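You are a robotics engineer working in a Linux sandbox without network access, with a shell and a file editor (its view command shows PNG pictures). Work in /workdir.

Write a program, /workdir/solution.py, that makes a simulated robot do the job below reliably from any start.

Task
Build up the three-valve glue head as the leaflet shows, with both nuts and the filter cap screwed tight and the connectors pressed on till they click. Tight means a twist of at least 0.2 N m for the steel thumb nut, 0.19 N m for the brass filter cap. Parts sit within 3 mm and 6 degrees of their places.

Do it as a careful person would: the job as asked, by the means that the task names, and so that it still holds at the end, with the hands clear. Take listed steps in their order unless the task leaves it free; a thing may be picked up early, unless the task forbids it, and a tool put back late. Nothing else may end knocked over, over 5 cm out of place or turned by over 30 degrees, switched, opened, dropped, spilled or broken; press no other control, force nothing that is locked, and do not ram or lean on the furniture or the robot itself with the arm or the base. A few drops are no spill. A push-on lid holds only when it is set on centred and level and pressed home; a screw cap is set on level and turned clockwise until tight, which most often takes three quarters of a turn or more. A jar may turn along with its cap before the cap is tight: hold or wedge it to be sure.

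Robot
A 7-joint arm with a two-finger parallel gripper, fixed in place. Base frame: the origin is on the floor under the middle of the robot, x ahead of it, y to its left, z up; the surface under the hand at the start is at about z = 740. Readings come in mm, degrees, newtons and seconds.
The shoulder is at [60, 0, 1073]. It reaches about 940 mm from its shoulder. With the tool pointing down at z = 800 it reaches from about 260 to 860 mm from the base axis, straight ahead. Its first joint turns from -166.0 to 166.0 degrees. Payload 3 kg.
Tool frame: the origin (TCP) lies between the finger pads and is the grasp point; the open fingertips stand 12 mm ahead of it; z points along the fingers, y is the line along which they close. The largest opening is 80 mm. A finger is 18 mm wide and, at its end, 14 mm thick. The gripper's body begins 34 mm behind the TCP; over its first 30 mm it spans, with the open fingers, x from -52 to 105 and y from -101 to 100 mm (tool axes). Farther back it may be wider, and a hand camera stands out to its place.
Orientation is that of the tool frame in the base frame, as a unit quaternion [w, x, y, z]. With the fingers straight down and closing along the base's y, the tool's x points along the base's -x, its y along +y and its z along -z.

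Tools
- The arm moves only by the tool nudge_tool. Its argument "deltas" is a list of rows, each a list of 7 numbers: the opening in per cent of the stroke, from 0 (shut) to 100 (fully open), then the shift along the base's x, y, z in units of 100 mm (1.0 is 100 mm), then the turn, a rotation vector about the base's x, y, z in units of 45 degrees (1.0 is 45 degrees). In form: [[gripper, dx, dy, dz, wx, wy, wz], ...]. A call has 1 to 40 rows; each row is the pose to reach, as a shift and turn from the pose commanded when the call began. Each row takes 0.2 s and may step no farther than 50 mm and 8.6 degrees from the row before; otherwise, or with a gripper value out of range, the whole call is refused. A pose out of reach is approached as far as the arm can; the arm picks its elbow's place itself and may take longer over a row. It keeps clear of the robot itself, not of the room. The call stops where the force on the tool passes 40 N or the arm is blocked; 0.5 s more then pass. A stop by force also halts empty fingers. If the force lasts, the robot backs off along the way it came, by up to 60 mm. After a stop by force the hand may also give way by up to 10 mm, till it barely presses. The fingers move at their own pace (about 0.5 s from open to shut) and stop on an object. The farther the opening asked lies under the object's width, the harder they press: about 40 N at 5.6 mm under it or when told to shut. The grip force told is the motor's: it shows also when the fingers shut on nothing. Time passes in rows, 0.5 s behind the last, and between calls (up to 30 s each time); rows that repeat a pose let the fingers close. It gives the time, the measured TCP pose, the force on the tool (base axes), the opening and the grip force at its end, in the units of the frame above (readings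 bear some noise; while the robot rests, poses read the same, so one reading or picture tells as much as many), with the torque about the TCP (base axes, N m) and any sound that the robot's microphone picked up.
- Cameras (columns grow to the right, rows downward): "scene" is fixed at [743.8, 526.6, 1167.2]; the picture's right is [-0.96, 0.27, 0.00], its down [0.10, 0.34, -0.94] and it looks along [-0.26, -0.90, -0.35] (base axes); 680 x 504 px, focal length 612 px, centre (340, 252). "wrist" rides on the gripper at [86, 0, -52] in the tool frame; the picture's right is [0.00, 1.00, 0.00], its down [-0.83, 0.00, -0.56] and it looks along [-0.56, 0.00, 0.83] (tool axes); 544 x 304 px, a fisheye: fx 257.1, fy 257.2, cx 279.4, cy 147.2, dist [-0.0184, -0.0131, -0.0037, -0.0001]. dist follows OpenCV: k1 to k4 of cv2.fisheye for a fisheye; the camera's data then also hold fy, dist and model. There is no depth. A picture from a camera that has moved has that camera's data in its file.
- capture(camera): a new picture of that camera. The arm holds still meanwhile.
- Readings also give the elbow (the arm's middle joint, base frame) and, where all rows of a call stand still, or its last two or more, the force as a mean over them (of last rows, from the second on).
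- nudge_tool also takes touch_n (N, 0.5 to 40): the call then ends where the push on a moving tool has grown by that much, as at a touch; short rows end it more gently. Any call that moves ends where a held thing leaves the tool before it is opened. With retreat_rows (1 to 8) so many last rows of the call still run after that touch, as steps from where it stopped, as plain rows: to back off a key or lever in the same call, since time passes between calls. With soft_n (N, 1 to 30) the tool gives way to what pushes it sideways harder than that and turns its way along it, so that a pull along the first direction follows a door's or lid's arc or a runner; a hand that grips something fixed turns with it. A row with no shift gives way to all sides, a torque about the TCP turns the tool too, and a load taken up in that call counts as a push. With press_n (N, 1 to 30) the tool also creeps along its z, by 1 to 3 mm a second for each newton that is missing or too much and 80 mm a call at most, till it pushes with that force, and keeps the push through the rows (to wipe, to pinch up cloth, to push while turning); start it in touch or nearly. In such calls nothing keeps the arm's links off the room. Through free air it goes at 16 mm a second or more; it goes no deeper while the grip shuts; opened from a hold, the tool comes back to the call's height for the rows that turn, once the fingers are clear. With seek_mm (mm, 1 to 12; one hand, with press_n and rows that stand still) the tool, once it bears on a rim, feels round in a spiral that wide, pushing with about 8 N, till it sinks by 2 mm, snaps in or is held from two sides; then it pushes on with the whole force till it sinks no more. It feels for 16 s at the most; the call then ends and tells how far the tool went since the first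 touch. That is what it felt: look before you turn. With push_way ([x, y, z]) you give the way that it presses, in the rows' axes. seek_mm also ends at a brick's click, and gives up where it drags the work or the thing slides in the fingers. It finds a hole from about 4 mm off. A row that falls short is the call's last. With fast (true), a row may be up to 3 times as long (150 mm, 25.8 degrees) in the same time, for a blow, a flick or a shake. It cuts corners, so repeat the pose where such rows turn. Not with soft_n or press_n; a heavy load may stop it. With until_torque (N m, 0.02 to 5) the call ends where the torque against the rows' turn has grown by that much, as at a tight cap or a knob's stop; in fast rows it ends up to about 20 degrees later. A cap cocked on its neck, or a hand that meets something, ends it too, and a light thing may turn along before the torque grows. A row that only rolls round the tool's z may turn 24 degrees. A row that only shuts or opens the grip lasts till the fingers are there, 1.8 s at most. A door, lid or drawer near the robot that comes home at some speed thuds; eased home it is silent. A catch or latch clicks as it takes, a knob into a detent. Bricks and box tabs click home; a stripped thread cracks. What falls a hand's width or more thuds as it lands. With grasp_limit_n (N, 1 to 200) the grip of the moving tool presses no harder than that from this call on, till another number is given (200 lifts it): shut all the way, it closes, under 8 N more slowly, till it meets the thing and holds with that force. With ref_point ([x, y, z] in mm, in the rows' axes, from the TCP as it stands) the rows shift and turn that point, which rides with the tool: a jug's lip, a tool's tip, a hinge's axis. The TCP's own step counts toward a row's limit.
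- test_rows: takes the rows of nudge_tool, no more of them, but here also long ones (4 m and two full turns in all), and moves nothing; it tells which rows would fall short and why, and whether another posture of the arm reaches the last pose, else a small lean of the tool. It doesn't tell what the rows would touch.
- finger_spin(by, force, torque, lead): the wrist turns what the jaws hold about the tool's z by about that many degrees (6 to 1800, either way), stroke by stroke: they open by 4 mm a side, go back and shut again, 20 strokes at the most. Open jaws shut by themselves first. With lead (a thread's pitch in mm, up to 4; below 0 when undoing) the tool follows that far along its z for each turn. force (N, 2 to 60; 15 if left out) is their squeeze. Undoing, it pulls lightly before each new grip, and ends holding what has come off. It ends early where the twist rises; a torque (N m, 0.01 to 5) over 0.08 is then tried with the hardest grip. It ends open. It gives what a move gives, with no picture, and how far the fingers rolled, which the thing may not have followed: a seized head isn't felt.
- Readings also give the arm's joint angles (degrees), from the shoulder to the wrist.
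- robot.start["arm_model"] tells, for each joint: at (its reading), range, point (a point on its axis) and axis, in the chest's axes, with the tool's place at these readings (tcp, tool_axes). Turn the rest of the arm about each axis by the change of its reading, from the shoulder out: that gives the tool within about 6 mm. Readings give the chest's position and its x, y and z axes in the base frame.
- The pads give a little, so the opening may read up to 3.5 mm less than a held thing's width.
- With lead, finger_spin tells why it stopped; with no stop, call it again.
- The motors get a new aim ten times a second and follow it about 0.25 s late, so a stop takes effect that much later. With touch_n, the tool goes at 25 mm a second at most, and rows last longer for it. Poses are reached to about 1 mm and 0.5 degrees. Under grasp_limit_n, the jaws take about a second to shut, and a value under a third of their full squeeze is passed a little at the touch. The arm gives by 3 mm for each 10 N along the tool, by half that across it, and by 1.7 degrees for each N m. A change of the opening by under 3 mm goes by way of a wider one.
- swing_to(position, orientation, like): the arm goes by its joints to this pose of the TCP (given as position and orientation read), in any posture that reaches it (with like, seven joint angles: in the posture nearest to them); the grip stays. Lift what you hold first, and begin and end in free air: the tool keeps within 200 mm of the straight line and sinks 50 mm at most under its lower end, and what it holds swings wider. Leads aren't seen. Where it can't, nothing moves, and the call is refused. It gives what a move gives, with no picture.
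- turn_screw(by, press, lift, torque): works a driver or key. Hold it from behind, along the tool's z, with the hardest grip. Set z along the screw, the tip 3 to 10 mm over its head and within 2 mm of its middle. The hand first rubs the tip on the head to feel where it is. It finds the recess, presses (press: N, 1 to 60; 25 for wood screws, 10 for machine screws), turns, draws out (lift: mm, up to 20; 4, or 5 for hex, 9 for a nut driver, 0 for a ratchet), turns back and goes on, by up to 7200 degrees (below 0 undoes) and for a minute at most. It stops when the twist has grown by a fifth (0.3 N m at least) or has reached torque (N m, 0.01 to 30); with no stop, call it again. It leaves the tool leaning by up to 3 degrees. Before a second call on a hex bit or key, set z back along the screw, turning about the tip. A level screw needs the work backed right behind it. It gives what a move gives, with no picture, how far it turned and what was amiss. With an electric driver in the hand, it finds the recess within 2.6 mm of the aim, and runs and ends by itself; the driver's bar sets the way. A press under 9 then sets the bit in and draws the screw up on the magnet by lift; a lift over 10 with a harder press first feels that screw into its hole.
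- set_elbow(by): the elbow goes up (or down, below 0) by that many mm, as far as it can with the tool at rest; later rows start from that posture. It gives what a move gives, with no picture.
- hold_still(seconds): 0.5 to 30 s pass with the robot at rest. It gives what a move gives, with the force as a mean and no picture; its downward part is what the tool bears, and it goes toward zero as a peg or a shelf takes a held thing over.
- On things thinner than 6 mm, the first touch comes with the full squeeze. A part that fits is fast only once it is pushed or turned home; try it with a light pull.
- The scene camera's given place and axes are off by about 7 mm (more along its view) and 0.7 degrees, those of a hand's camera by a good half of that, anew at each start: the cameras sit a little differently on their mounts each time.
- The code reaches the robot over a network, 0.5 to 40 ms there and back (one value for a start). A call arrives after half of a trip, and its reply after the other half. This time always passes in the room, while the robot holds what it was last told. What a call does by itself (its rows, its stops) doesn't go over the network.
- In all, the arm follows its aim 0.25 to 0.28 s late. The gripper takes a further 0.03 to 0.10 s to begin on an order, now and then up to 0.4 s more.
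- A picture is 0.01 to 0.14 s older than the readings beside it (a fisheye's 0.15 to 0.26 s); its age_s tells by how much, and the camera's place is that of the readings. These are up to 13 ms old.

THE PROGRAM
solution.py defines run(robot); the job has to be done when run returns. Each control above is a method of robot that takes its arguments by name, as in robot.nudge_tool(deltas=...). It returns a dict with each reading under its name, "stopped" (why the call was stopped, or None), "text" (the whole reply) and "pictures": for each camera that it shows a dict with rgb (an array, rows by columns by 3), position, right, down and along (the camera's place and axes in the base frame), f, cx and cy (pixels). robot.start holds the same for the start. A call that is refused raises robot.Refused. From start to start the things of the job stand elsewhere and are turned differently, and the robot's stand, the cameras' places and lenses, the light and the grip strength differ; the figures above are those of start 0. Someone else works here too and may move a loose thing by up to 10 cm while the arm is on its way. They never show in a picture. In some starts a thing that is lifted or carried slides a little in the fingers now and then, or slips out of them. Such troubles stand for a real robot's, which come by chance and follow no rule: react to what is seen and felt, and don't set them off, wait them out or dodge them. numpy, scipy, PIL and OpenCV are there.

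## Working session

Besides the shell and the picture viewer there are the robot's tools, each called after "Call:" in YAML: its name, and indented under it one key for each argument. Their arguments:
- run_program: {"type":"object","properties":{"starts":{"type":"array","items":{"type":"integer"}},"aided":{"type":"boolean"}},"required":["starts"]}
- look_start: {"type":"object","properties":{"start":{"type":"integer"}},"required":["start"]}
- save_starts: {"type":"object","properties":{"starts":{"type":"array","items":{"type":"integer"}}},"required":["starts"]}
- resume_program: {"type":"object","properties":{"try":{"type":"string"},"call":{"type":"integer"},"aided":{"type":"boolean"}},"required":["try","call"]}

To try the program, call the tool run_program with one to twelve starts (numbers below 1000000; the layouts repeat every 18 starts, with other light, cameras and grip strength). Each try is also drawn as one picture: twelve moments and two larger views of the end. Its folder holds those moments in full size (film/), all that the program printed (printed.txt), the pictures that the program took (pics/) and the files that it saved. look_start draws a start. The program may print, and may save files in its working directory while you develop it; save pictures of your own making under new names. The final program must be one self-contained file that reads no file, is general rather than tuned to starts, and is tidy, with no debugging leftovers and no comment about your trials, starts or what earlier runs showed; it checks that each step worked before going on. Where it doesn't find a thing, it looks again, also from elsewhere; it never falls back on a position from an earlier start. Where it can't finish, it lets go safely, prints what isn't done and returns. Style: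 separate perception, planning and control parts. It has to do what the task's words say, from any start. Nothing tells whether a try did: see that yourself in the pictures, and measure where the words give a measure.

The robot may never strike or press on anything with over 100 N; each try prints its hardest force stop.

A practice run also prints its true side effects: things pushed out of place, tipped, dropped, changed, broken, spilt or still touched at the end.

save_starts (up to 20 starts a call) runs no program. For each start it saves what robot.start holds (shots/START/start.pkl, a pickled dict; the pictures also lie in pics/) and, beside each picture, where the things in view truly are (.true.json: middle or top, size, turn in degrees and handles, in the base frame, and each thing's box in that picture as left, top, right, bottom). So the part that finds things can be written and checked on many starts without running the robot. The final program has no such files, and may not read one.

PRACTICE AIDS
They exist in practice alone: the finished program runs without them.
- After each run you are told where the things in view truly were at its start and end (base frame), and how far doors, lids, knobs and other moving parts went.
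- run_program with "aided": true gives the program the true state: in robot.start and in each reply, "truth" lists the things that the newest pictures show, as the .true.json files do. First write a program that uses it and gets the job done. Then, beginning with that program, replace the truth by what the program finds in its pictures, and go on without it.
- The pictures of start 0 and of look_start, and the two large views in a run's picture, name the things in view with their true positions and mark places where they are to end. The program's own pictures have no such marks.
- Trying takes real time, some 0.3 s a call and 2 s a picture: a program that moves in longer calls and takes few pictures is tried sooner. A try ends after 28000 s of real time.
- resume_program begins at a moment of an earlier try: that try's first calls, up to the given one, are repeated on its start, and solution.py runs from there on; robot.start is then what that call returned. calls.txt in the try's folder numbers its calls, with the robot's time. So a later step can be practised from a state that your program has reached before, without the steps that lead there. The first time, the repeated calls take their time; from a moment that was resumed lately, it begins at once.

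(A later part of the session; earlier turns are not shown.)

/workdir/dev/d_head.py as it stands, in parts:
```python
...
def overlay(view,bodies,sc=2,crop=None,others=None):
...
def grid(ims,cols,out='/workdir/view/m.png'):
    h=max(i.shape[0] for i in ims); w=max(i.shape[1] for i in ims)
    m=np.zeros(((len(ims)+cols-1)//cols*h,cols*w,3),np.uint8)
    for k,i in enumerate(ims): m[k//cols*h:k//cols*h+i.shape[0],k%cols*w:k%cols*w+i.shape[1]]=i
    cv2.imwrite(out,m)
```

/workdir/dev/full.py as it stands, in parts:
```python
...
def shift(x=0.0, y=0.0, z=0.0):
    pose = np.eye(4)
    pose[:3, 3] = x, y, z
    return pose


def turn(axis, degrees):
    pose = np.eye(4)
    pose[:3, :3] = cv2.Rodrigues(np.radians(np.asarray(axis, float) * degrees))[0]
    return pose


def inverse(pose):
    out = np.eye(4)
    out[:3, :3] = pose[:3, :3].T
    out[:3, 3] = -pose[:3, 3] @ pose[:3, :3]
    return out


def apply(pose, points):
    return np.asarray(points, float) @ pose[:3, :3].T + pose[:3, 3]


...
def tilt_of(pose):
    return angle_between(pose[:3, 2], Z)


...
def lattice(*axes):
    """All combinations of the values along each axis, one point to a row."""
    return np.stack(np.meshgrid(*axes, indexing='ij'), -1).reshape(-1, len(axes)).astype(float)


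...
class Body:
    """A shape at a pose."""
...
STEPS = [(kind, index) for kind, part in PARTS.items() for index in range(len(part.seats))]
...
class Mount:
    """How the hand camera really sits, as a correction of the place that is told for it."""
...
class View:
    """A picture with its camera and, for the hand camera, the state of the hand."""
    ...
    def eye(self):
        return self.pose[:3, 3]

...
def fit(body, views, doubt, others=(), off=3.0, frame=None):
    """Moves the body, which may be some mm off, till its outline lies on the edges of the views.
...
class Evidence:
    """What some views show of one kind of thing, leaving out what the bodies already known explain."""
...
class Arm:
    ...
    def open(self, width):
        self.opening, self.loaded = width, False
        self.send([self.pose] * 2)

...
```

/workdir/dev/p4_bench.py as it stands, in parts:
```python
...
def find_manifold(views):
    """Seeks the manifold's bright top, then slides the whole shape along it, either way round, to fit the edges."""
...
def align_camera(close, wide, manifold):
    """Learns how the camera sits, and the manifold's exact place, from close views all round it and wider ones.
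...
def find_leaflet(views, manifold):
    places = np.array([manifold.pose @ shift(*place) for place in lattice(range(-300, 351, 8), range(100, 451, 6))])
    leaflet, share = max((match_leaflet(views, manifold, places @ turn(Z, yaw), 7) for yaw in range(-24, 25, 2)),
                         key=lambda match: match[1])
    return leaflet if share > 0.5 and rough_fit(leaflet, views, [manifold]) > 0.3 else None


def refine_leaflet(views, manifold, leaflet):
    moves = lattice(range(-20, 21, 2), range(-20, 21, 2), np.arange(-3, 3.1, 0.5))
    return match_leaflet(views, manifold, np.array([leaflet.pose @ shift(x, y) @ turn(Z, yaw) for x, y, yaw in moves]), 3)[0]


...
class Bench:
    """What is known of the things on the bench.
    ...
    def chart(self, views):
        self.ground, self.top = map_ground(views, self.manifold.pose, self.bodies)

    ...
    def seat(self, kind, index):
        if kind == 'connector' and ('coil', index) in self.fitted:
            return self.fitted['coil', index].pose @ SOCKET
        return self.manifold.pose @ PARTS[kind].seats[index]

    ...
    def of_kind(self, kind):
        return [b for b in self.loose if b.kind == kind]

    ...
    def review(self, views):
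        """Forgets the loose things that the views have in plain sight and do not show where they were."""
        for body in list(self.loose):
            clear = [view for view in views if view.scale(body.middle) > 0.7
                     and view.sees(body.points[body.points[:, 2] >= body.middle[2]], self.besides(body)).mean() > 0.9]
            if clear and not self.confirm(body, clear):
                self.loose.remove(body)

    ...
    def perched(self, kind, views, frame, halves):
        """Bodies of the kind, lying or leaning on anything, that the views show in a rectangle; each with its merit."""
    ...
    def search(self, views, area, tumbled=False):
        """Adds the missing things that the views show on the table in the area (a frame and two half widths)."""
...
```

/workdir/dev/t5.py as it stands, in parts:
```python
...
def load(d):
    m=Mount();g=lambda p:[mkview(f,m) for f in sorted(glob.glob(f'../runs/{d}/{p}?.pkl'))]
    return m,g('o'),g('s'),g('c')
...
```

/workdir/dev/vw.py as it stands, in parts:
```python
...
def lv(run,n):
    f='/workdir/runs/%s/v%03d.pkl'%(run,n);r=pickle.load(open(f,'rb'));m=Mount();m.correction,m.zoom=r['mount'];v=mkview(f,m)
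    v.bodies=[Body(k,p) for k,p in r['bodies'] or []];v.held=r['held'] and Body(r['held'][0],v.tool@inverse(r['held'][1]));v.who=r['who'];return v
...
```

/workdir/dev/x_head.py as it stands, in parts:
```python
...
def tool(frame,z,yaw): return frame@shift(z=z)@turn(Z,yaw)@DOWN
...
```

View /workdir/view/m.png

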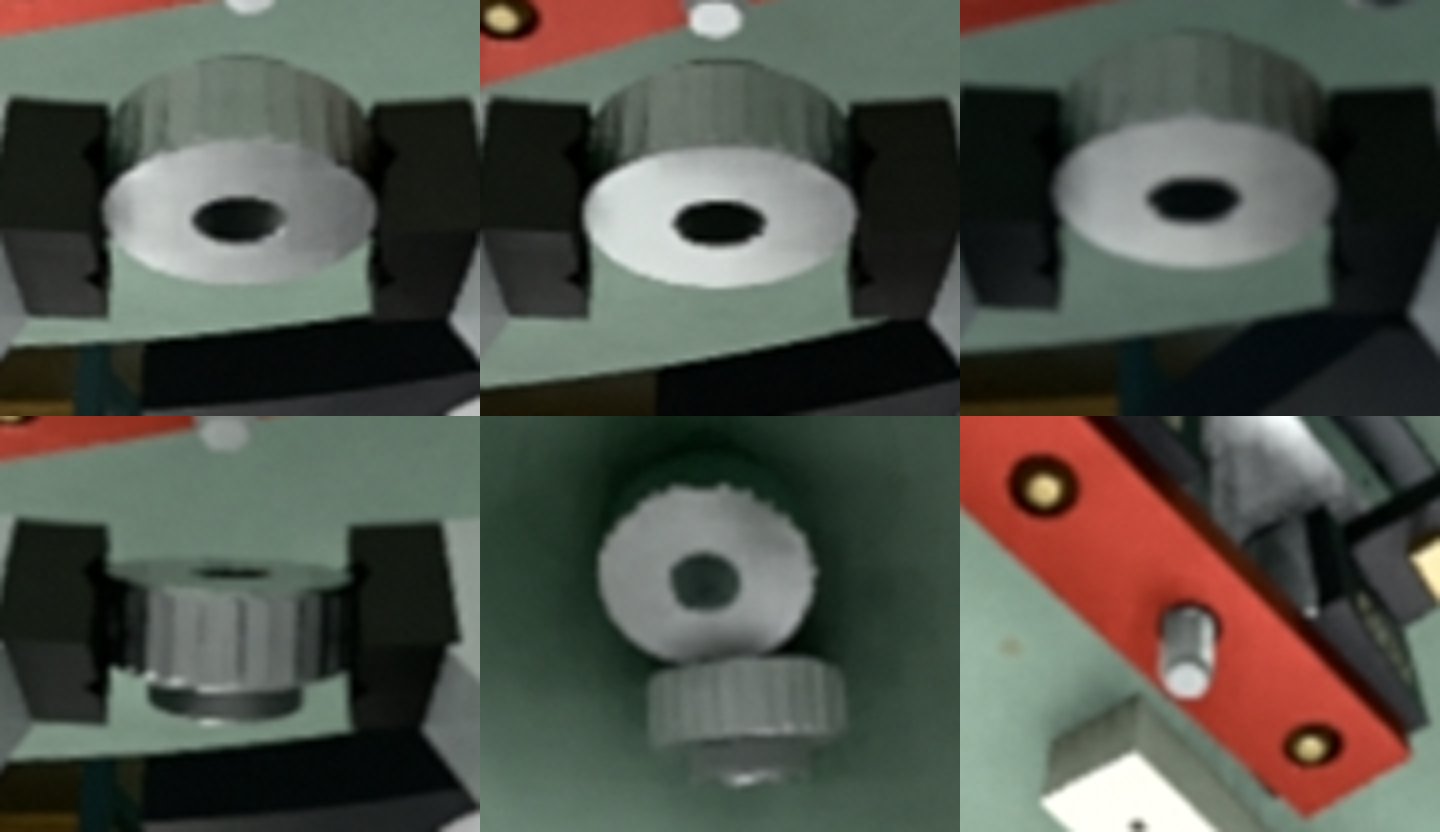

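```bash
cd /workdir/dev; sed -n 1,147p p4_bench.py
```

```text
# ----------------------------------------------------------------------------------------------
# Perception: what stands where on the bench
# ----------------------------------------------------------------------------------------------

# Which of the six numbers of a twist are free for a thing on a level, and for one between the pads (tool frame).
ON_LEVEL = np.array([1, 1, 0, 0, 0, 1.0])
BETWEEN_PADS = np.array([1, 0, 1, 0, 1, 0.0])

# How far off a thing may seem to be as long as it is not known how the camera sits.
UNALIGNED = (8, 8, 4, 0.5, 0.5, 1.5)


def bench_bearing(view):
    """The direction in which the view shows the table top within the arm's reach, or None."""
    points = lattice(range(-700, 701, 20), range(-700, 701, 20), [TABLE])
    points = points[np.abs(np.hypot(points[:, 0], points[:, 1]) - 500) < 200]
    pixels = view.project(points)
    green = sample(view.shows('table'), pixels) * view.frames(pixels)
    return bearing(green @ points) if green.sum() > 100 else None


def rough_fit(body, views, others=()):
    """Fits the body to views whose camera is not yet aligned, and gives its share of edges in each view by itself."""
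    fit(body, views, 10 * ON_LEVEL, others, off=8)
    shares = [fit(Body(body.kind, body.pose), [view], UNALIGNED, others, off=6)
              for view in views if view.sees(body.points).mean() > 0.3]
    return np.mean(shares) if shares else 0.0


def find_manifold(views):
    """Seeks the manifold's bright top, then slides the whole shape along it, either way round, to fit the edges."""
    evidence = Evidence('deck', views, [])
    spots = evidence.hints(np.eye(4), 900, 900, TABLE + DECK, lambda p: abs(np.hypot(p[..., 0], p[..., 1]) - 580) < 280)
    best, found = 0.3, None
    for score, deck in evidence.matches(spots, [Rest('deck')], TABLE + DECK)[:4]:
        fit(deck, views, 10 * ON_LEVEL, off=10)
        middle = deck.shape.middle[0]
        for slide, flip in itertools.product(range(-40, 41, 10), (0, 180)):
            body = Body('manifold', deck.pose @ shift(middle + slide) @ turn(Z, flip) @ shift(-middle, 0, -DECK))
            merit = rough_fit(body, views) ** 2 * (score + 0.3)
            if merit > best:
                best, found = merit, body
    return found


def align_camera(close, wide, manifold):
    """Learns how the camera sits, and the manifold's exact place, from close views all round it and wider ones.

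    Gives the share of the manifold's outline that then lies on edges in the close views.
    """
    usable = []
    for view in close:
        trials = [Body('manifold', shift(*offset) @ manifold.pose) for offset in lattice(*[range(-18, 19, 9)] * 2, [0])]
        shares = [fit(body, [view], UNALIGNED, off=6) for body in trials]
        best = trials[int(np.argmax(shares))]
        if fit(best, [view], UNALIGNED) > 0.45:
            view.wobble = inverse(view.pose) @ manifold.pose @ inverse(best.pose) @ view.pose
            usable.append(view)
    if len(usable) < 3:
        return 0.0
    calibrate(usable, [manifold], [15 * ON_LEVEL], spans=(2, 4, 3, 2))
    calibrate(usable + wide, [manifold], [15 * ON_LEVEL], spans=(3, 2, 1.5))
    return fit(manifold, usable, 0 * ON_LEVEL, off=0)


def match_leaflet(views, manifold, poses, margin):
    """The leaflet at that pose at which its lower border best has paper on the inside and table on the outside.

    Also gives the share of the border for which a view shows so.
    """
    def seen(colour, grow):
        half = LEAFLET_HALF_WIDTH + grow
        border = np.vstack([lattice(np.linspace(-half, half, 15), [0], [-grow]),
                            lattice((-half, half), [0], (20, 45, 70))])
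        points = apply(LEAFLET_LEAN, border) @ poses[:, :3, :3].transpose(0, 2, 1) + poses[:, None, :3, 3]
        return np.array([sample(view.shows(colour) * view.free([manifold]), view.project(points),
                                border=cv2.BORDER_CONSTANT) for view in views])

    votes = seen('thing', -margin) * seen('table', margin)
    best = (votes.max(0) + votes.mean(0)).mean(1).argmax()
    return Body('leaflet', poses[best]), votes[:, best].max(0).mean()


def find_leaflet(views, manifold):
    places = np.array([manifold.pose @ shift(*place) for place in lattice(range(-300, 351, 8), range(100, 451, 6))])
    leaflet, share = max((match_leaflet(views, manifold, places @ turn(Z, yaw), 7) for yaw in range(-24, 25, 2)),
                         key=lambda match: match[1])
    return leaflet if share > 0.5 and rough_fit(leaflet, views, [manifold]) > 0.3 else None


def refine_leaflet(views, manifold, leaflet):
    moves = lattice(range(-20, 21, 2), range(-20, 21, 2), np.arange(-3, 3.1, 0.5))
    return match_leaflet(views, manifold, np.array([leaflet.pose @ shift(x, y) @ turn(Z, yaw) for x, y, yaw in moves]), 3)[0]


def map_ground(views, frame, known):
    """Heights over the table, on a 5 mm grid in the frame, of the walls and of whatever else no known body explains.

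    A room is convex, so there is no wall between the robot and the table top that was seen.
    Also gives where on that grid a part may lie.
    """
    pitch = 5
    size = np.array(Room.SIZE) // pitch
    cells = lattice(range(size[0]), range(size[1]), [0]) * pitch + (*Room.LOW + pitch / 2, 0)
    layers = [np.dstack([view.shows('table'), view.shows('thing')]) * view.free(known)[..., None] for view in views]

    def votes(height):
        points = apply(frame, cells + height * Z).reshape(*size, 3)
        return sum(sample(layer, view.project(points), border=cv2.BORDER_CONSTANT) > 0.6
                   for view, layer in zip(views, layers))

    def hull(spots):
        return cv2.fillConvexPoly(np.zeros(size, np.uint8), cv2.convexHull(np.int32(spots[:, ::-1])), 1) > 0

    green, other = np.moveaxis(votes(0), 2, 0)
    labels = ndimage.label(ndimage.binary_opening(green > 2 * other, iterations=3))[0]
    top = np.argwhere(labels == 1 + np.bincount(labels.ravel(), minlength=2)[1:].argmax())
    stand = (apply(inverse(frame), SHOULDER + 200 * spokes(12))[:, :2] - Room.LOW) / pitch
    clutter = (other > 0) & hull(top)
    bulky = ndimage.binary_dilation(ndimage.binary_opening(clutter & (green == 0), iterations=7), iterations=5)
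    ground = np.zeros(size)
    for seen, assumed, breadth in ((0, 30, 2), (30, 60, 2), (60, 120, 5), (120, 280, 7)):
        clutter = ndimage.binary_opening(clutter & (votes(seen)[..., 0] == 0), iterations=breadth)
        ground[clutter] = assumed
    ground[~hull(np.vstack([top, stand]))] = 1000
    return ground, ndimage.binary_erosion(hull(top), iterations=2) & ~bulky


def look_alikes(body):
    """The body, and poses of it that a rough match of silhouettes does not tell from its own."""
    moves = [np.eye(4)]
    if body.kind in ('bar', 'rack'):
        moves += [shift(x) for x in (-20, -10, 10, 20)]
    elif body.kind in PERIODS and tilt_of(body.pose) % 170 < 20:
        moves += [turn(Z, yaw) for yaw in (90, 180, 270)]
    return [Body(body.kind, body.pose @ move) for move in moves]


def refit(body, views, others, starts, doubt, frame=None):
    """The best fit of the body from several first poses, and the share of its outline that found an edge."""
    trials = [Body(body.kind, start) for start in starts]
    shares = [fit(trial, views, doubt, others, off=3, frame=frame) for trial in trials]
    best = int(np.argmax(np.array(shares) - 0.05 * (np.arange(len(shares)) > 0)))
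    return trials[best], shares[best]
```

```bash
cd /workdir/dev; sed -n 190,343p p4_bench.py
```

```text
        self.ground, self.top = map_ground(views, self.manifold.pose, self.bodies)

    def room(self, without=None):
        return Room(self.manifold.pose, self.ground, self.besides(without))

    def seat(self, kind, index):
        if kind == 'connector' and ('coil', index) in self.fitted:
            return self.fitted['coil', index].pose @ SOCKET
        return self.manifold.pose @ PARTS[kind].seats[index]

    def built_up_to(self, kind):
        """What will stand on the bench for good when the turn has come for the last part of the kind."""
        earlier = STEPS[:STEPS.index((kind, len(PARTS[kind].seats) - 1))]
        return [self.manifold, self.leaflet, *self.of_kind('rack'), *[Body(step[0], self.seat(*step)) for step in earlier]]

    def add(self, body):
        """Counts the body as loose, and strikes from the map the patch that it made there while it was unknown."""
        cells = lattice(*map(range, self.top.shape)) * 5 + Room.LOW
        near = np.linalg.norm(cells - apply(inverse(self.manifold.pose), body.middle)[:2], axis=1) < body.shape.radius + 35
        self.ground[near.reshape(self.top.shape) & self.top] = 0
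        self.loose.append(body)

    def on_table(self, points):
        """Which points are over the free table top and within the arm's reach."""
        cells = (apply(inverse(self.manifold.pose), points)[..., :2] - Room.LOW) // 5
        cells = np.clip(cells.astype(int), 0, np.subtract(self.top.shape, 1))
        return self.top[cells[..., 0], cells[..., 1]] & (np.linalg.norm((points - SHOULDER)[..., :2], axis=-1) < 930)

    def over_head(self, point):
        """Whether the point is over the manifold or close beside it."""
        return self.manifold.shape.clearance(apply(inverse(self.manifold.pose), [point]) * (1, 1, 0))[0] < 10

    def of_kind(self, kind):
        return [b for b in self.loose if b.kind == kind]

    def missing(self, kind):
        count = len(PARTS[kind].seats) if kind in PARTS else 1
        return count - sum(b.kind == kind for b in self.bodies)

    def is_clear(self, body):
        """Whether the body's core lies outside all that is known."""
        core = (body.points + 2 * body.middle) / 3
        return all(other.shape.clearance(apply(inverse(other.pose), core)).min() > 0
                   for other in self.bodies + self.phantoms)

    def confirm(self, body, views):
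        """Takes the exact place of a loose body from the views. False if they don't show it there."""
        others = self.besides(body)
        evidence, trials = Evidence(body.kind, views, others), look_alikes(body)
        merits = [evidence.merit(trial, fit(trial, views, (2, 2, 0, 0, 0, 4), others)) for trial in trials]
        best = int(np.argmax(np.array(merits) - 0.05 * (np.arange(len(trials)) > 0)))
        if merits[best] > self.CONFIRMING:
            body.pose = trials[best].pose
        return merits[best] > self.CONFIRMING

    def review(self, views):
        """Forgets the loose things that the views have in plain sight and do not show where they were."""
        for body in list(self.loose):
            clear = [view for view in views if view.scale(body.middle) > 0.7
                     and view.sees(body.points[body.points[:, 2] >= body.middle[2]], self.besides(body)).mean() > 0.9]
            if clear and not self.confirm(body, clear):
                self.loose.remove(body)

    def candidates(self, kind, views, area, spins):
        """Bodies of the kind that the views show on the table in the area, each with its merit."""
        evidence = Evidence(kind, views, self.bodies)
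        rests = [Rest(kind, spin) for spin in spins]
        spots = evidence.hints(*area, TABLE + np.mean([rest.height for rest in rests]), self.on_table)
        tried, found = [], []
        for _, match in evidence.matches(spots, rests):
            same = any(np.linalg.norm(match.middle - b.middle) < 5 and abs(match.pose[2] - b.pose[2]).max() < 0.1
                       for b in tried)
            if not same and len(tried) < 3 * len(rests) + 3 * self.missing(kind):
                tried.append(match)
                for body in look_alikes(match):
                    if fit(body, views, (5, 5, 0, 0, 0, 10), self.bodies, off=4) > 0.3:
                        merit = evidence.merit(body, fit(body, views, 3 * ON_LEVEL, self.bodies))
                        found.append((merit - 0.05 * (tilt_of(body.pose) > 135), body))
        return found

    def perched(self, kind, views, frame, halves):
        """Bodies of the kind, lying or leaning on anything, that the views show in a rectangle; each with its merit."""
        edges, tried, found = StrayEdges(kind, views, [*self.bodies, Body('screws', self.manifold.pose)]), [], []
        for body in edges.matches(frame, halves, self.room().support):
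            if len(tried) < 16 and all(np.linalg.norm(body.points - points, axis=1).mean() > 6 for points in tried):
                tried.append(body.points)
                edges.draw(body)
                fit(body, views, (3, 3, 3, 10, 10, 10), self.bodies)
                found.append((2.3 * fit(body, views, (2, 2, 2, 5, 5, 5), self.bodies) * edges.support(body), body))
        return found

    def weigh(self, candidates):
        """Adds the convincing candidates, as long as any are missing, and keeps the doubtful ones in mind."""
        for merit, body in sorted(candidates, key=lambda entry: -entry[0]):
            if merit > self.SUSPICIOUS and self.missing(body.kind) and self.is_clear(body):
                if merit > self.CONVINCING:
                    self.add(body)
                else:
                    self.suspects.append((merit, body))

    def suspected(self, kind, least=0.0):
        """The suspects of the kind that nothing known rules out, the likeliest first."""
        ranked = sorted(self.suspects, key=lambda entry: -entry[0])
        return [body for merit, body in ranked if body.kind == kind and merit > least and self.is_clear(body)]

    def search(self, views, area, tumbled=False):
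        """Adds the missing things that the views show on the table in the area (a frame and two half widths)."""
        for kind in self.SEARCH_ORDER:
            if kind == 'plunger':
                self.stock_rack(views)
            spins = [np.eye(4)] * (kind != 'plunger') + (PARTS[kind].lies if tumbled and kind in PARTS else [])
            if views and spins and self.missing(kind):
                self.weigh(self.candidates(kind, views, area, spins))

    def stock_rack(self, views):
        for rack, slot in itertools.product(self.of_kind('rack'), RACK_SLOTS):
            body = Body('plunger', rack.pose @ slot)
            if self.missing('plunger') and all(distance(b.pose, body.pose) > 10 for b in self.of_kind('plunger')):
                if fit(body, views, ON_LEVEL, self.bodies, off=2) > 0.5:
                    self.loose.append(body)

    def on_seat(self, kind, index, views):
        """The part as the views show it on or just over its seat, or None. A coil may be turned on its tube."""
        seat, yaws = self.seat(kind, index), sorted(range(-48, 49, 8), key=abs) if kind == 'coil' else [0]
        starts = [seat @ shift(z=up) @ turn(Z, yaw) for yaw, up in lattice(yaws, (0, 4, 8, 12))]
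        body, share = refit(Body(kind, seat), views, self.bodies, starts, (0.5, 0.5, 3, 1.5, 1.5, 4), seat)
        return body if share > self.CONVINCING and body.place[2] > seat[2, 3] - 3 else None

    def sits_right(self, body, index):
        error = twist_of(inverse(self.seat(body.kind, index)) @ body.pose)
        twisted = body.kind in PERIODS and abs(error[5]) > 2.5
        return not twisted and np.linalg.norm(error[:3]) < 2.2 and np.linalg.norm(error[3:5]) < 4.5

    def enter(self, body, index):
        """Counts the body as fitted. A coil keeps the turn that it was seen to have, for its connector's sake."""
        seat = self.seat(body.kind, index)
        twist = twist_of(inverse(seat) @ body.pose)[5] if body.kind == 'coil' else 0
        self.fitted[body.kind, index] = Body(body.kind, seat @ turn(Z, twist))

    def review_coils(self, views):
        """Counts those coils as loose again that the views show to have been knocked askew."""
        for index in range(len(VALVES)):
            coil = self.fitted.pop(('coil', index))
            seen = self.on_seat('coil', index, views)
            if seen and not self.sits_right(seen, index):
                self.loose.append(seen)
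            else:
                self.enter(seen or coil, index)

    def locate_coil(self, index, view, held):
        coil = self.fitted['coil', index]
        seen, share = refit(coil, [view], [*self.besides(coil), held], [coil.pose], (0.5, 0.5, 0.2, 0.2, 0.2, 2), coil.pose)
        if share > 0.4:
            coil.pose = seen.pose
```

```bash
cd /workdir/dev; cat > t72.py <<'E'
__name__='x';exec(open('vw.py').read())
import re,collections
S=collections.defaultdict(list)
for log in sorted(glob.glob('/workdir/runs/03[0-4]_*/log.txt')+glob.glob('/workdir/runs/02[6-9]_*/log.txt')):
    run=log.split('/')[-2];L=open(log).read().split('\n')
    for i,l in enumerate(L):
        m=re.search(r'view v(\d+) seat$',l)
        if not m or not os.path.exists('/workdir/runs/%s/v%s.pkl'%(run,m[1])): continue
        v=lv(run,int(m[1]))
        if not v.held: continue
        b=Body(v.held.kind,v.held.pose);s=fit(b,[v],(1,0.7,1,0.1,0.5,0.5),v.bodies,frame=v.tool)
        S[b.kind].append((s,run,int(m[1]),'None' not in L[i+1]))
pickle.dump(dict(S),open('stills.pkl','wb'))
for k,l in S.items():
    l.sort();ok=[e for e in l if not e[3]]
    print(k,len(l),'pct',np.percentile([e[0] for e in ok],[0,2,10,50,90]),[('%.2f'%e[0],e[1][1:3]+e[1][9:],e[2]) for e in ok[:4]],'slid',['%.2f'%e[0] for e in l if e[3]])
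E
time python3 t72.py
```

```text
seal 152 pct [0.43 0.49 0.55 0.65 0.73] [('0.43', '3346', 24), ('0.44', '3240', 27), ('0.47', '3343', 30), ('0.49', '317', 24)] slid ['0.21', '0.23', '0.25', '0.48', '0.60']
plunger 139 pct [0.44 0.54 0.69 0.78 0.86] [('0.44', '3453', 33), ('0.46', '2835', 34), ('0.54', '2721', 37), ('0.54', '3135', 33)] slid ['0.24', '0.58']
tube 137 pct [0.5  0.52 0.56 0.64 0.71] [('0.50', '3453', 42), ('0.51', '2721', 52), ('0.51', '3135', 42), ('0.52', '3135', 45)] slid []
coil 151 pct [0.51 0.56 0.67 0.74 0.79] [('0.51', '2835', 58), ('0.52', '3457', 49), ('0.53', '3135', 62), ('0.56', '3457', 58)] slid ['0.16', '0.24', '0.26', '0.27', '0.33', '0.33', '0.41', '0.65']
bar 40 pct [0.65 0.66 0.71 0.78 0.84] [('0.65', '3337', 199), ('0.66', '2724', 70), ('0.71', '3341', 59), ('0.71', '3135', 71)] slid []
nut 74 pct [0.51 0.53 0.56 0.7  0.83] [('0.51', '3133', 69), ('0.53', '3128', 66), ('0.53', '3130', 71), ('0.53', '2830', 67)] slid ['0.59', '0.60']
connector 114 pct [0.5  0.57 0.62 0.72 0.79] [('0.50', '3453', 134), ('0.55', '317', 63), ('0.57', '3240', 69), ('0.58', '3453', 101)] slid ['0.40', '0.42', '0.44', '0.48', '0.50', '0.55', '0.59', '0.61', '0.62', '0.63', '0.68', '0.68', '0.72', '0.78']
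filter 31 pct [0.54 0.55 0.58 0.7  0.74] [('0.54', '3127', 88), ('0.55', '3130', 90), ('0.58', '3451', 98), ('0.58', '2834', 93)] slid ['0.48', '0.51', '0.56']
cap 26 pct [0.53 0.57 0.63 0.7  0.74] [('0.53', '272', 100), ('0.61', '3130', 93), ('0.61', '3453', 171), ('0.64', '3238', 99)] slid []
real	0m33.113s
user	0m18.305s
sys	0m0.470s
```

```bash
cd /workdir/dev; cat > pv.py <<'E'
# offline helpers for runs that have only pics/
__name__='x';exec(open('/workdir/dev/vw.py').read())
def pic(run,n):
    f='/workdir/runs/%s/pics/%03d_wrist'%(run,n);d=json.load(open(f+'.json'));d['rgb']=cv2.imread(f+'.png')[:,:,::-1];return d
def numbers(run): return sorted(int(os.path.basename(f).split('_')[0]) for f in glob.glob('/workdir/runs/%s/pics/*_wrist.png'%run))
def pv(run,n,mount,width=10):
    v=View(pic(run,n),mount);cam=np.eye(4);cam[:3,:3]=np.array([[0,1,0],[-.8271,0,-.562],[-.562,0,.8271]]).T;cam[:3,3]=CAM
    return View(pic(run,n),mount,v.told@inverse(cam),width)
r=pickle.load(open('/workdir/runs/034_start51/v001.pkl','rb'));T=shift(*r['p']);T[:3,:3]=r['R'];CAM=(inverse(T)@View(r['pic']).told)[:3,3]
def survey(run):
    N=numbers(run)[1:];m=Mount();high=[pv(run,n,m) for n in N[:2]];man=find_manifold(high);leaf=find_leaflet(high,man)
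    b=Bench(man,leaf,high);wide=[pv(run,n,m) for n in N[2:10]];close=[pv(run,n,m) for n in N[10:16]]
    print('align',align_camera(close,wide,man));b.leaflet=refine_leaflet(high+wide,man,leaf);b.chart(high+wide);b.search(wide+close,(man.pose,540,340));b.chart(high+wide+close)
    return b,m
E
cat > t73.py <<'E'
exec(open('pv.py').read())
print(CAM)
run='035_start64';b,m=survey(run)
print([(x.kind,np.round(apply(inverse(b.manifold.pose),x.middle))) for x in b.loose])
pickle.dump(dict(man=b.manifold.pose,leaf=b.leaflet.pose,loose=[(x.kind,x.pose) for x in b.loose],fitted={},ground=np.float16(b.ground),top=b.top,mount=(m.correction,m.zoom)),open('/workdir/runs/%s/cp0.pkl'%run,'wb'))
E
time python3 t73.py
```

```text
[ 87.29   0.43 -52.05]
align 0.7420553102244687
[('bar', array([162., 123.,   5.])), ('cap', array([406., -20.,  21.])), ('tube', array([-304.,  206.,   26.])), ('tube', array([ 6., 81., 26.])), ('tube', array([-403., -110.,   26.])), ('seal', array([-102.,  163.,    4.])), ('seal', array([-142., -124.,    4.])), ('seal', array([-285.,  -18.,    4.])), ('rack', array([-168.,  102.,   14.])), ('coil', array([237., -49.,  17.])), ('coil', array([271., 293.,  17.])), ('coil', array([446.,  57.,  17.])), ('connector', array([306.,  14.,  12.])), ('connector', array([  5., 152.,  12.])), ('connector', array([ 357., -140.,   12.])), ('nut', array([288., 156.,   8.])), ('nut', array([355., 165.,   8.])), ('filter', array([ 20., -73.,  23.])), ('plunger', array([-124.,   99.,   29.])), ('plunger', array([-169.,  103.,   29.])), ('plunger', array([-214.,  106.,   29.]))]
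real	0m54.164s
user	0m55.029s
sys	0m0.641s
```

```bash
cd /workdir/dev; cat p3b_find.py
```

```text
# ----------------------------------------------------------------------------------------------
# Perception: silhouettes and the search for things
# ----------------------------------------------------------------------------------------------


class Window:
    """A small, straight picture cut out of a view, centred on a point and scaled in mm at that point."""
    BAND = cv2.getStructuringElement(cv2.MORPH_ELLIPSE, (7, 7))

    def __init__(self, view, centre, half, pitch):
        self.eye, self.pitch = view.eye, pitch
        self.range = np.linalg.norm(centre - self.eye)
        along = (centre - self.eye) / self.range
        right = unit(np.cross(along, view.pose[:3, 1]))
        self.axes = np.array([right, np.cross(along, right), along])
        steps = np.arange(-half, half + 1) * pitch
        self.pixels = view.project(centre + np.dstack(np.meshgrid(steps, steps)) @ self.axes[:2])

    def place(self, points):
        """Where points show, in pixels from the window's middle."""
        local = (points - self.eye) @ self.axes.T
        return local[..., :2] * (self.range / self.pitch / np.maximum(local[..., 2:], 0.2 * self.range))

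    def stencil(self, body, half):
        """Weights for the body's silhouette and for a narrow band round it, each summing to 1."""
        mask = np.zeros((2 * half + 1, 2 * half + 1), np.uint8)
        spots = ((self.place(apply(body.pose, body.shape.corners)) + half) * 16).astype(np.int32)
        for part in body.shape.spans:
            cv2.fillConvexPoly(mask, cv2.convexHull(spots[part]), 1, cv2.LINE_4, 4)
        band = cv2.dilate(mask, self.BAND) - mask
        return [layer * np.float32(1 / max(1, cv2.countNonZero(layer))) for layer in (mask, band)]


class Evidence:
    """What some views show of one kind of thing, leaving out what the bodies already known explain."""

    def __init__(self, kind, views, known):
        self.kind, self.shape, self.views, self.known = kind, SHAPES[kind], views, known
        self.pitch = float(np.clip(self.shape.radius / 18, 1, 6))
        self.reach = float(np.clip(0.4 * self.shape.radius, 12, 50))
        self.layers = []
        inner, outer = COLOURS[kind]
        for view in views:
            free = view.free(known)
            self.layers.append(cv2.merge([view.shows(inner) * free, -view.shows(outer) * free, free]))

    def hints(self, frame, half_x, half_y, height, allowed):
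        """Spots in a rectangle round the frame's origin where the views agree on a patch of the thing's colour."""
        breadth = self.shape.sizes[1]
        pitch = breadth / 6
        xs, ys = np.arange(-half_x, half_x, pitch), np.arange(-half_y, half_y, pitch)
        points = apply(frame, lattice(xs, ys, [0])).reshape(len(xs), len(ys), 3) * (1, 1, 0) + height * Z
        votes = sum(sample(layers, view.project(points), border=cv2.BORDER_CONSTANT)
                    for view, layers in zip(self.views, self.layers))
        near, far = (cv2.GaussianBlur(votes, (0, 0), spread) for spread in (1.5, 6))
        hope = near[..., 0] / (near[..., 2] + 0.3) - 1.6 * far[..., 0] / (far[..., 2] + 0.3)
        hopeful = (hope > 0.12) & allowed(points)
        points, hope, spots = points[hopeful], hope[hopeful], []
        while len(hope) and len(spots) < 40:
            spots.append(points[hope.argmax()])
            apart = np.linalg.norm(points - spots[-1], axis=1) > 1.3 * self.reach
            points, hope = points[apart], hope[apart]
        return spots

    def scores(self, centre, turns, offsets):
        """How well the silhouettes match (1 at best), for each turn and each offset of the middle from centre."""
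        half = int(1.15 * self.shape.radius / self.pitch) + 4
        spare = int(1.3 * np.linalg.norm(offsets, axis=-1).max() / self.pitch) + 1
        cuts = []
        for view, layers in zip(self.views, self.layers):
            if view.frames(view.project(centre), -0.5 * self.shape.radius * view.scale(centre)):
                window = Window(view, centre, half + spare, self.pitch)
                cut = sample(layers, window.pixels, border=cv2.BORDER_CONSTANT)
                cuts.append((cut[..., 2].mean() ** 2 / window.range, window, cut))
        cuts = sorted(cuts, key=lambda entry: -entry[0])[:4]
        bodies = [Body(self.kind, shift(*centre) @ t @ shift(*-self.shape.middle)) for t in turns]
        total, weight = np.zeros((2, len(turns), *offsets.shape[:2]))
        for _, window, cut in cuts:
            spots = window.place(centre + offsets) + spare
            votes, free = np.ascontiguousarray(cut[..., :2]), np.ascontiguousarray(cut[..., 2])
            for k, body in enumerate(bodies):
                inside, band = window.stencil(body, half)
                total[k] += sample(cv2.matchTemplate(votes, cv2.merge([inside, band]), cv2.TM_CCORR), spots)
                weight[k] += sample(cv2.matchTemplate(free, inside, cv2.TM_CCORR), spots)
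        return total / np.maximum(weight, 0.8 + 0.4 * (len(cuts) > 1))

    def likeness(self, body):
        return float(self.scores(body.middle, [shift(*-body.place) @ body.pose], np.zeros((1, 1, 3)))[0, 0, 0])

    def marked(self, body):
        """Whether the body's mark is where its pose has it: 1 if so, 0 if not, a half where it is hidden."""
        colour, spots = MARKS[self.kind]
        spots, votes = apply(body.pose, spots), [0.5] * 4
        for view in self.views:
            votes += list(sample(view.shows(colour), view.project(spots))[view.sees(spots, [body, *self.known])])
        return float(np.mean(votes))

    def merit(self, body, share):
        """How sure it is that the body is there, given the share of its outline that lies on edges.

        Silhouettes only count against the table.
        """
        raised = body.points[:, 2].min() > TABLE + 3.5
        merit = share * (0.65 if raised else self.likeness(body) + 0.3)
        return merit * (0.6 + 0.5 * self.marked(body)) if self.kind in MARKS else merit

    def matches(self, spots, rests, level=TABLE):
        """For each spot and rest, the body on the level nearby whose silhouettes match best, with its score."""
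        steps = np.linspace(-self.reach, self.reach, 2 * int(self.reach / self.pitch) + 1)
        offsets = lattice(steps, steps, [0]).reshape(len(steps), len(steps), 3)
        found = []
        for spot, rest in itertools.product(spots, rests):
            turns = [turn(Z, yaw) @ rest.turn for yaw in rest.yaws]
            centre = np.array([spot[0], spot[1], level + rest.height])
            for _ in range(2):
                scores = self.scores(centre, turns, offsets)
                k, i, j = np.unravel_index(scores.argmax(), scores.shape)
                centre = centre + offsets[i, j]
                if scores[k, i, j] < 0.35 or np.abs(offsets[i, j]).max() < self.reach - 0.1:
                    break
            if scores[k, i, j] > 0.25:
                pose = shift(*centre) @ turns[k] @ shift(*-self.shape.middle)
                found.append((scores[k, i, j], Body(self.kind, pose)))
        return sorted(found, key=lambda entry: -entry[0])


def attitudes(kind):
    """Turns that cover every way in which a part may lie or lean."""
    if kind in PERIODS:
        leans = [np.eye(4)] + [turn(axis, 24) for axis in spokes(6)]
        leans += [turn(Y, pitch) for pitch in (-34, -14, -6, 6, 14, 34) if kind == 'bar']
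        spins = [lean @ spin for spin in [np.eye(4), *PARTS[kind].lies] for lean in leans]
    else:
        spins = [turn(Y, tilt) for tilt in range(0, 181, 10)]
    return [turn(Z, yaw) @ spin for spin in spins for yaw in Rest(kind, spin).yaws]


class StrayEdges:
    """The edges in some views that no known body explains and that may be those of a kind of part.

    They betray a part also where it lies or leans on other things.
    """
    PITCH = 1.25

    def __init__(self, kind, views, known):
        self.kind, self.views, self.known = kind, views, known
        self.fields = [self.field(view) for view in views]

    def field(self, view):
        """For each pixel, the direction of the edge there as a complex number of twice its angle, 1 long if sharp."""
        slopes = (cv2.Sobel(view.image, -1, 0, 1) - 1j * cv2.Sobel(view.image, -1, 1, 0)) * view.gain[..., None] / 8
        field = (slopes ** 2).sum(2) / ((abs(slopes) ** 2).sum(2) + 120)
        stray = view.free([body for body in self.known if body.kind == 'leaflet'])
        if COLOURS[self.kind][0] in ('red', 'blue', 'brass'):
            stray *= cv2.dilate(view.shows(COLOURS[self.kind][0]), Window.BAND)
        for body in self.known:
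            points, tangents = visible_outline(view, body, self.known)
            ends = np.stack([view.project(points + side * tangents) for side in (-2.5, 2.5)], 1)
            cv2.polylines(stray, np.int32(16 * ends), False, 0, 3, cv2.LINE_8, 4)
        return cv2.GaussianBlur(np.float32(np.dstack([field.real, field.imag]) * stray[..., None]), (0, 0), 1.2)

    @staticmethod
    def bearings(view, points, tangents):
        along = unit(view.project(points + 0.1 * tangents) - view.project(points))
        return np.float32(np.c_[along[:, 0] ** 2 - along[:, 1] ** 2, 2 * along[:, 0] * along[:, 1]])

    def support(self, body):
        """How well stray edges follow the body's visible outline, 1 at best."""
        votes = [np.zeros(15)]
        for view, field in zip(self.views, self.fields):
            points, tangents = visible_outline(view, body, self.known)
            if len(points):
                votes.append((sample(field, view.project(points)) * self.bearings(view, points, tangents)).sum(1))
        return float(np.concatenate(votes).mean())

    def draw(self, body):
        """Moves the body step by step to where its outline has more support."""
        best = self.support(body)
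        for step in (4, 4, 2, 2, 1):
            for twist in step * np.kron(np.diag([1, 1, 1] + [75 / body.shape.radius] * 3), [[1], [-1]]):
                middle = body.pose @ shift(*body.shape.middle)
                trial = Body(body.kind, nudged(middle, twist) @ shift(*-body.shape.middle))
                support = self.support(trial)
                if support > best:
                    best, body.pose = support, trial.pose

    def matches(self, frame, halves, heights):
        """Lowers the part, in each attitude and all over a rectangle round the frame's origin, till it touches.

        heights: gives the height of what stands under any points. Gives the bodies that stray edges follow best.
        """
        kind, shape, pitch = self.kind, SHAPES[self.kind], self.PITCH
        border, span = int(shape.radius / pitch) + 2, np.int32(np.divide(halves, pitch))
        size = np.r_[2 * (span + border) + 1, int(130 / pitch) + 2 * border]
        grid = frame @ shift(*-pitch * (span + border), -2 * pitch)
        plan = apply(grid, pitch * lattice(range(size[0]), range(size[1]), [0]))
        slabs = np.split(plan[:, None], size[0])
        blocks = [np.vstack([sample(field, view.project(slab + pitch * np.outer(range(size[2]), Z)),
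                                    border=cv2.BORDER_CONSTANT) for slab in slabs]).reshape(-1, 2)
                  for view, field in zip(self.views, self.fields)]
        floor = heights(plan) / pitch + 2
        spots = np.int32(lattice(*[range(border, border + 2 * n + 1, 2) for n in span]))
        columns, strides = spots @ (size[1], 1), np.array([size[1] * size[2], size[2], 1])
        hull, found = np.vstack([shape.corners, shape.edges[::2, 0]]) - shape.middle, []
        if kind == 'bar':
            hull = np.vstack([hull, hull * (1, 0.6, 1), hull * (1, 0.2, 1)])
        for spin in attitudes(kind):
            cells = apply(spin, hull) / pitch
            levels = (floor[columns[:, None] + np.int32(np.round(cells[:, :2])) @ (size[1], 1)] - cells[:, 2]).max(1)
            levels = np.int32(np.minimum(levels + 0.5, size[2] - border))
            body = Body(kind, frame @ shift(z=DECK + 20) @ spin @ shift(*-shape.middle))
            scores, count = np.zeros(len(spots)), 15
            for view, block in zip(self.views, blocks):
                points, tangents = (part[::2] for part in visible_outline(view, body))
                offsets = np.int32(np.round((points - body.middle) @ grid[:3, :3] / pitch)) @ strides
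                votes = block.take((columns * size[2] + levels)[:, None] + offsets, 0, mode='clip')
                scores += votes.reshape(len(spots), -1) @ self.bearings(view, points, tangents).ravel()
                count += len(points)
            best = scores.argmax()
            pose = grid @ shift(*pitch * np.r_[spots[best], levels[best]]) @ spin @ shift(*-shape.middle)
            found.append((scores[best] / count, Body(kind, pose)))
        return [body for _, body in sorted(found, key=lambda entry: -entry[0])]
```

```bash
cd /workdir/dev; cat > t74.py <<'E'
exec(open('pv.py').read())
run='035_start64';b=lcp(run,0);m=Mount();m.correction,m.zoom=b.mount
L=lambda x:np.round(apply(inverse(b.manifold.pose),x.middle))
for s in STEPS[:13]: b.fitted[s]=Body(s[0],b.seat(*s))
b.loose=[x for x in b.loose if x.kind not in('seal','plunger','tube','coil','bar') and not (x.kind=='nut' and L(x)[0]<300)]
V=[pv(run,n,m) for n in (427,430,434)]
def show(c): print([('%.2f'%mm,L(x),round(tilt_of(x.pose))) for mm,x in sorted(c,key=lambda e:-e[0])[:6]])
_c=Bench.candidates
def cand(s,*a):
    r=_c(s,*a);show(r);return r
Bench.candidates=cand
_m=Evidence.merit
def merit(s,x,share):
    r=_m(s,x,share)
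    if s.kind=='nut' and r>.15: print('   merit %.2f share %.2f'%(r,share),L(x),round(tilt_of(x.pose)))
    return r
Evidence.merit=merit
print([L(x) for x in b.of_kind('nut')])
b.review(V);print('after review',[L(x) for x in b.of_kind('nut')])
spot=apply(b.manifold.pose,(288,156,0))
b.search(V,(shift(*spot),170,170),tumbled=True);print([L(x) for x in b.of_kind('nut')])
ims=[overlay(v,b.of_kind('nut'),5,(apply(b.manifold.pose,(345,165,8)),40),b.bodies) for v in V]
V=[pv(run,n,m) for n in (437,440,443)]
b.review(V);print('after review',[L(x) for x in b.of_kind('nut')])
b.search(V,(shift(*spot),170,170),tumbled=True);print([L(x) for x in b.of_kind('nut')])
ims+=[overlay(v,b.of_kind('nut'),5,(apply(b.manifold.pose,(345,165,8)),40),b.bodies) for v in V]
c=b.perched('nut',V,shift(*apply(b.manifold.pose,(345,165,0))),(30,30));show(c)
grid(ims,3)
E
time python3 t74.py
```

```text
[array([355., 165.,   8.])]
   merit 0.53 share 0.62 [356. 166.   8.] 0
after review [array([356., 166.,   8.])]
   merit 0.43 share 0.48 [336. 170.  11.] 50
   merit 0.34 share 0.36 [334. 171.   8.] 0
   merit 0.28 share 0.31 [332. 174.  13.] 90
[('0.43', array([336., 170.,  11.]), 50), ('0.34', array([334., 171.,   8.]), 0), ('0.28', array([332., 174.,  13.]), 90)]
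[array([356., 166.,   8.])]
   merit 0.45 share 0.60 [356. 166.   8.] 0
after review [array([356., 166.,   8.])]
   merit 0.26 share 0.33 [332. 171.   8.] 180
[('0.21', array([332., 171.,   8.]), 180)]
[array([356., 166.,   8.])]
[('0.25', array([335., 171.,  10.]), 45), ('0.25', array([335., 171.,  10.]), 45), ('0.24', array([335., 171.,  10.]), 45), ('0.24', array([335., 171.,  10.]), 45), ('0.20', array([331., 172.,  14.]), 135), ('0.20', array([335., 171.,  10.]), 38)]
real	0m10.498s
user	0m11.458s
sys	0m0.296s
```

View /workdir/view/m.png

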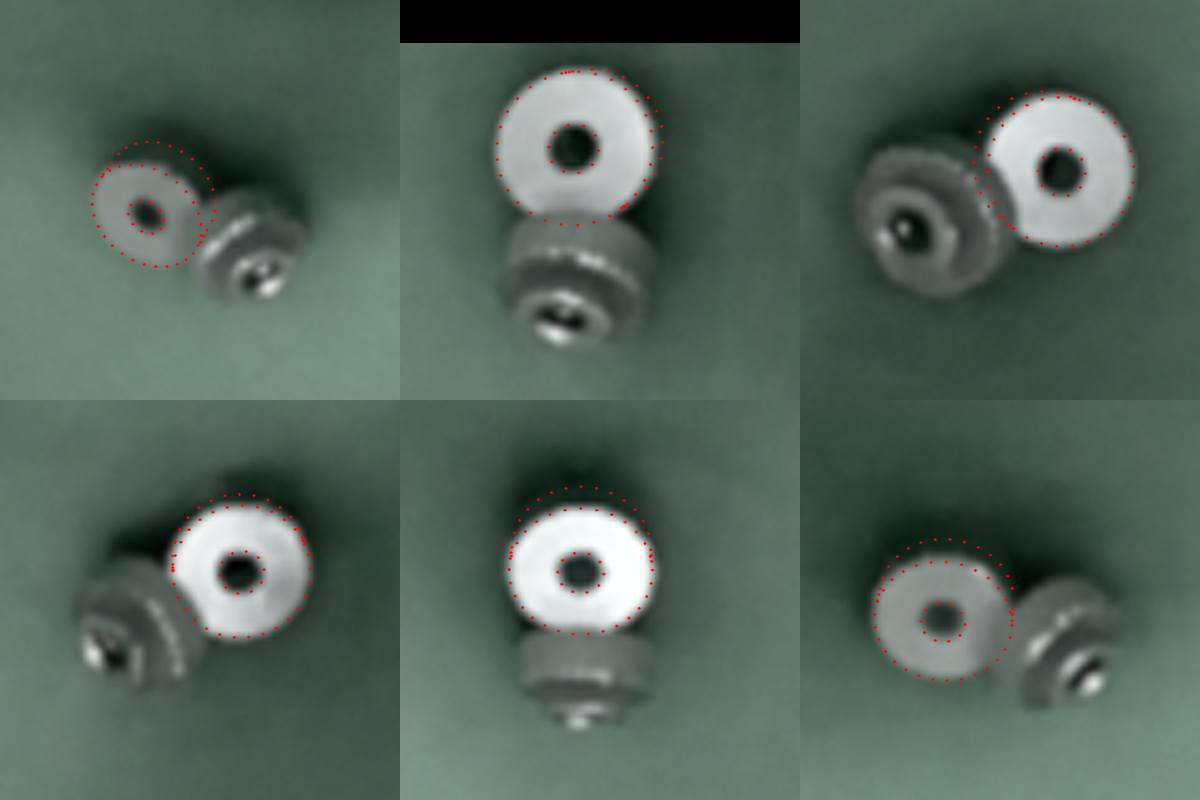

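```bash
cd /workdir/dev; cat > t75.py <<'E'
exec(open('pv.py').read())
run='035_start64';b=lcp(run,0);m=Mount();m.correction,m.zoom=b.mount
for s in STEPS[:13]: b.fitted[s]=Body(s[0],b.seat(*s))
ref=lv('034_start51',66);hold=inverse(ref.held.pose)@ref.tool;print(np.round(hold,1))
v=pv(run,498,m,24.5);body=Body('nut',v.tool@inverse(hold))
def trial(move, doubt):
    frame = v.tool @ move
    moved = Body(body.kind, frame @ inverse(v.tool) @ body.pose)
    return fit(moved, [v], doubt, b.bodies, frame=frame),moved
print('still',trial(np.eye(4),(1, 0.7, 1, 0.1, 0.5, 0.5))[0])
R=sorted([(*trial(shift(x, 0, z) @ turn(Y, p), (1.5, 0.7, 1.5, 0.1, 3, 0.5)),x,z,p) for x,z,p in lattice((-5, 0, 5), (-4, 0, 4, 8), range(-24, 25, 8))],key=lambda t:-t[0])
print([(round(r[0],2),*r[2:]) for r in R[:4]])
R2=sorted([(*trial(shift(x, 0, z) @ turn(Y, p), (1.5, 0.7, 1.5, 0.1, 3, 0.5)),x,z,p) for x,z,p in lattice((-5, 0, 5), (-4, 0, 4, 8,12), range(-180,180, 8))],key=lambda t:-t[0])
print([(round(r[0],2),*r[2:]) for r in R2[:6]])
grid([overlay(v,[x],5,(body.middle,50),b.bodies) for x in (body,R[0][1],R2[0][1])],3)
E
time python3 t75.py
```

```text
[[-1.   0.  -0.   0.3]
 [ 0.   1.  -0.  -0. ]
 [ 0.   0.  -1.  17. ]
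 [ 0.   0.   0.   1. ]]
still 0.1928210845117823
[(0.39, np.float64(0.0), np.float64(8.0), np.float64(24.0)), (0.38, np.float64(0.0), np.float64(8.0), np.float64(16.0)), (0.35, np.float64(5.0), np.float64(4.0), np.float64(24.0)), (0.34, np.float64(5.0), np.float64(4.0), np.float64(16.0))]
[(0.6, np.float64(0.0), np.float64(12.0), np.float64(-140.0)), (0.59, np.float64(0.0), np.float64(12.0), np.float64(-132.0)), (0.52, np.float64(5.0), np.float64(8.0), np.float64(-132.0)), (0.51, np.float64(5.0), np.float64(8.0), np.float64(-140.0)), (0.5, np.float64(0.0), np.float64(12.0), np.float64(-124.0)), (0.45, np.float64(5.0), np.float64(4.0), np.float64(-148.0))]
real	0m8.168s
user	0m8.291s
sys	0m0.080s
```

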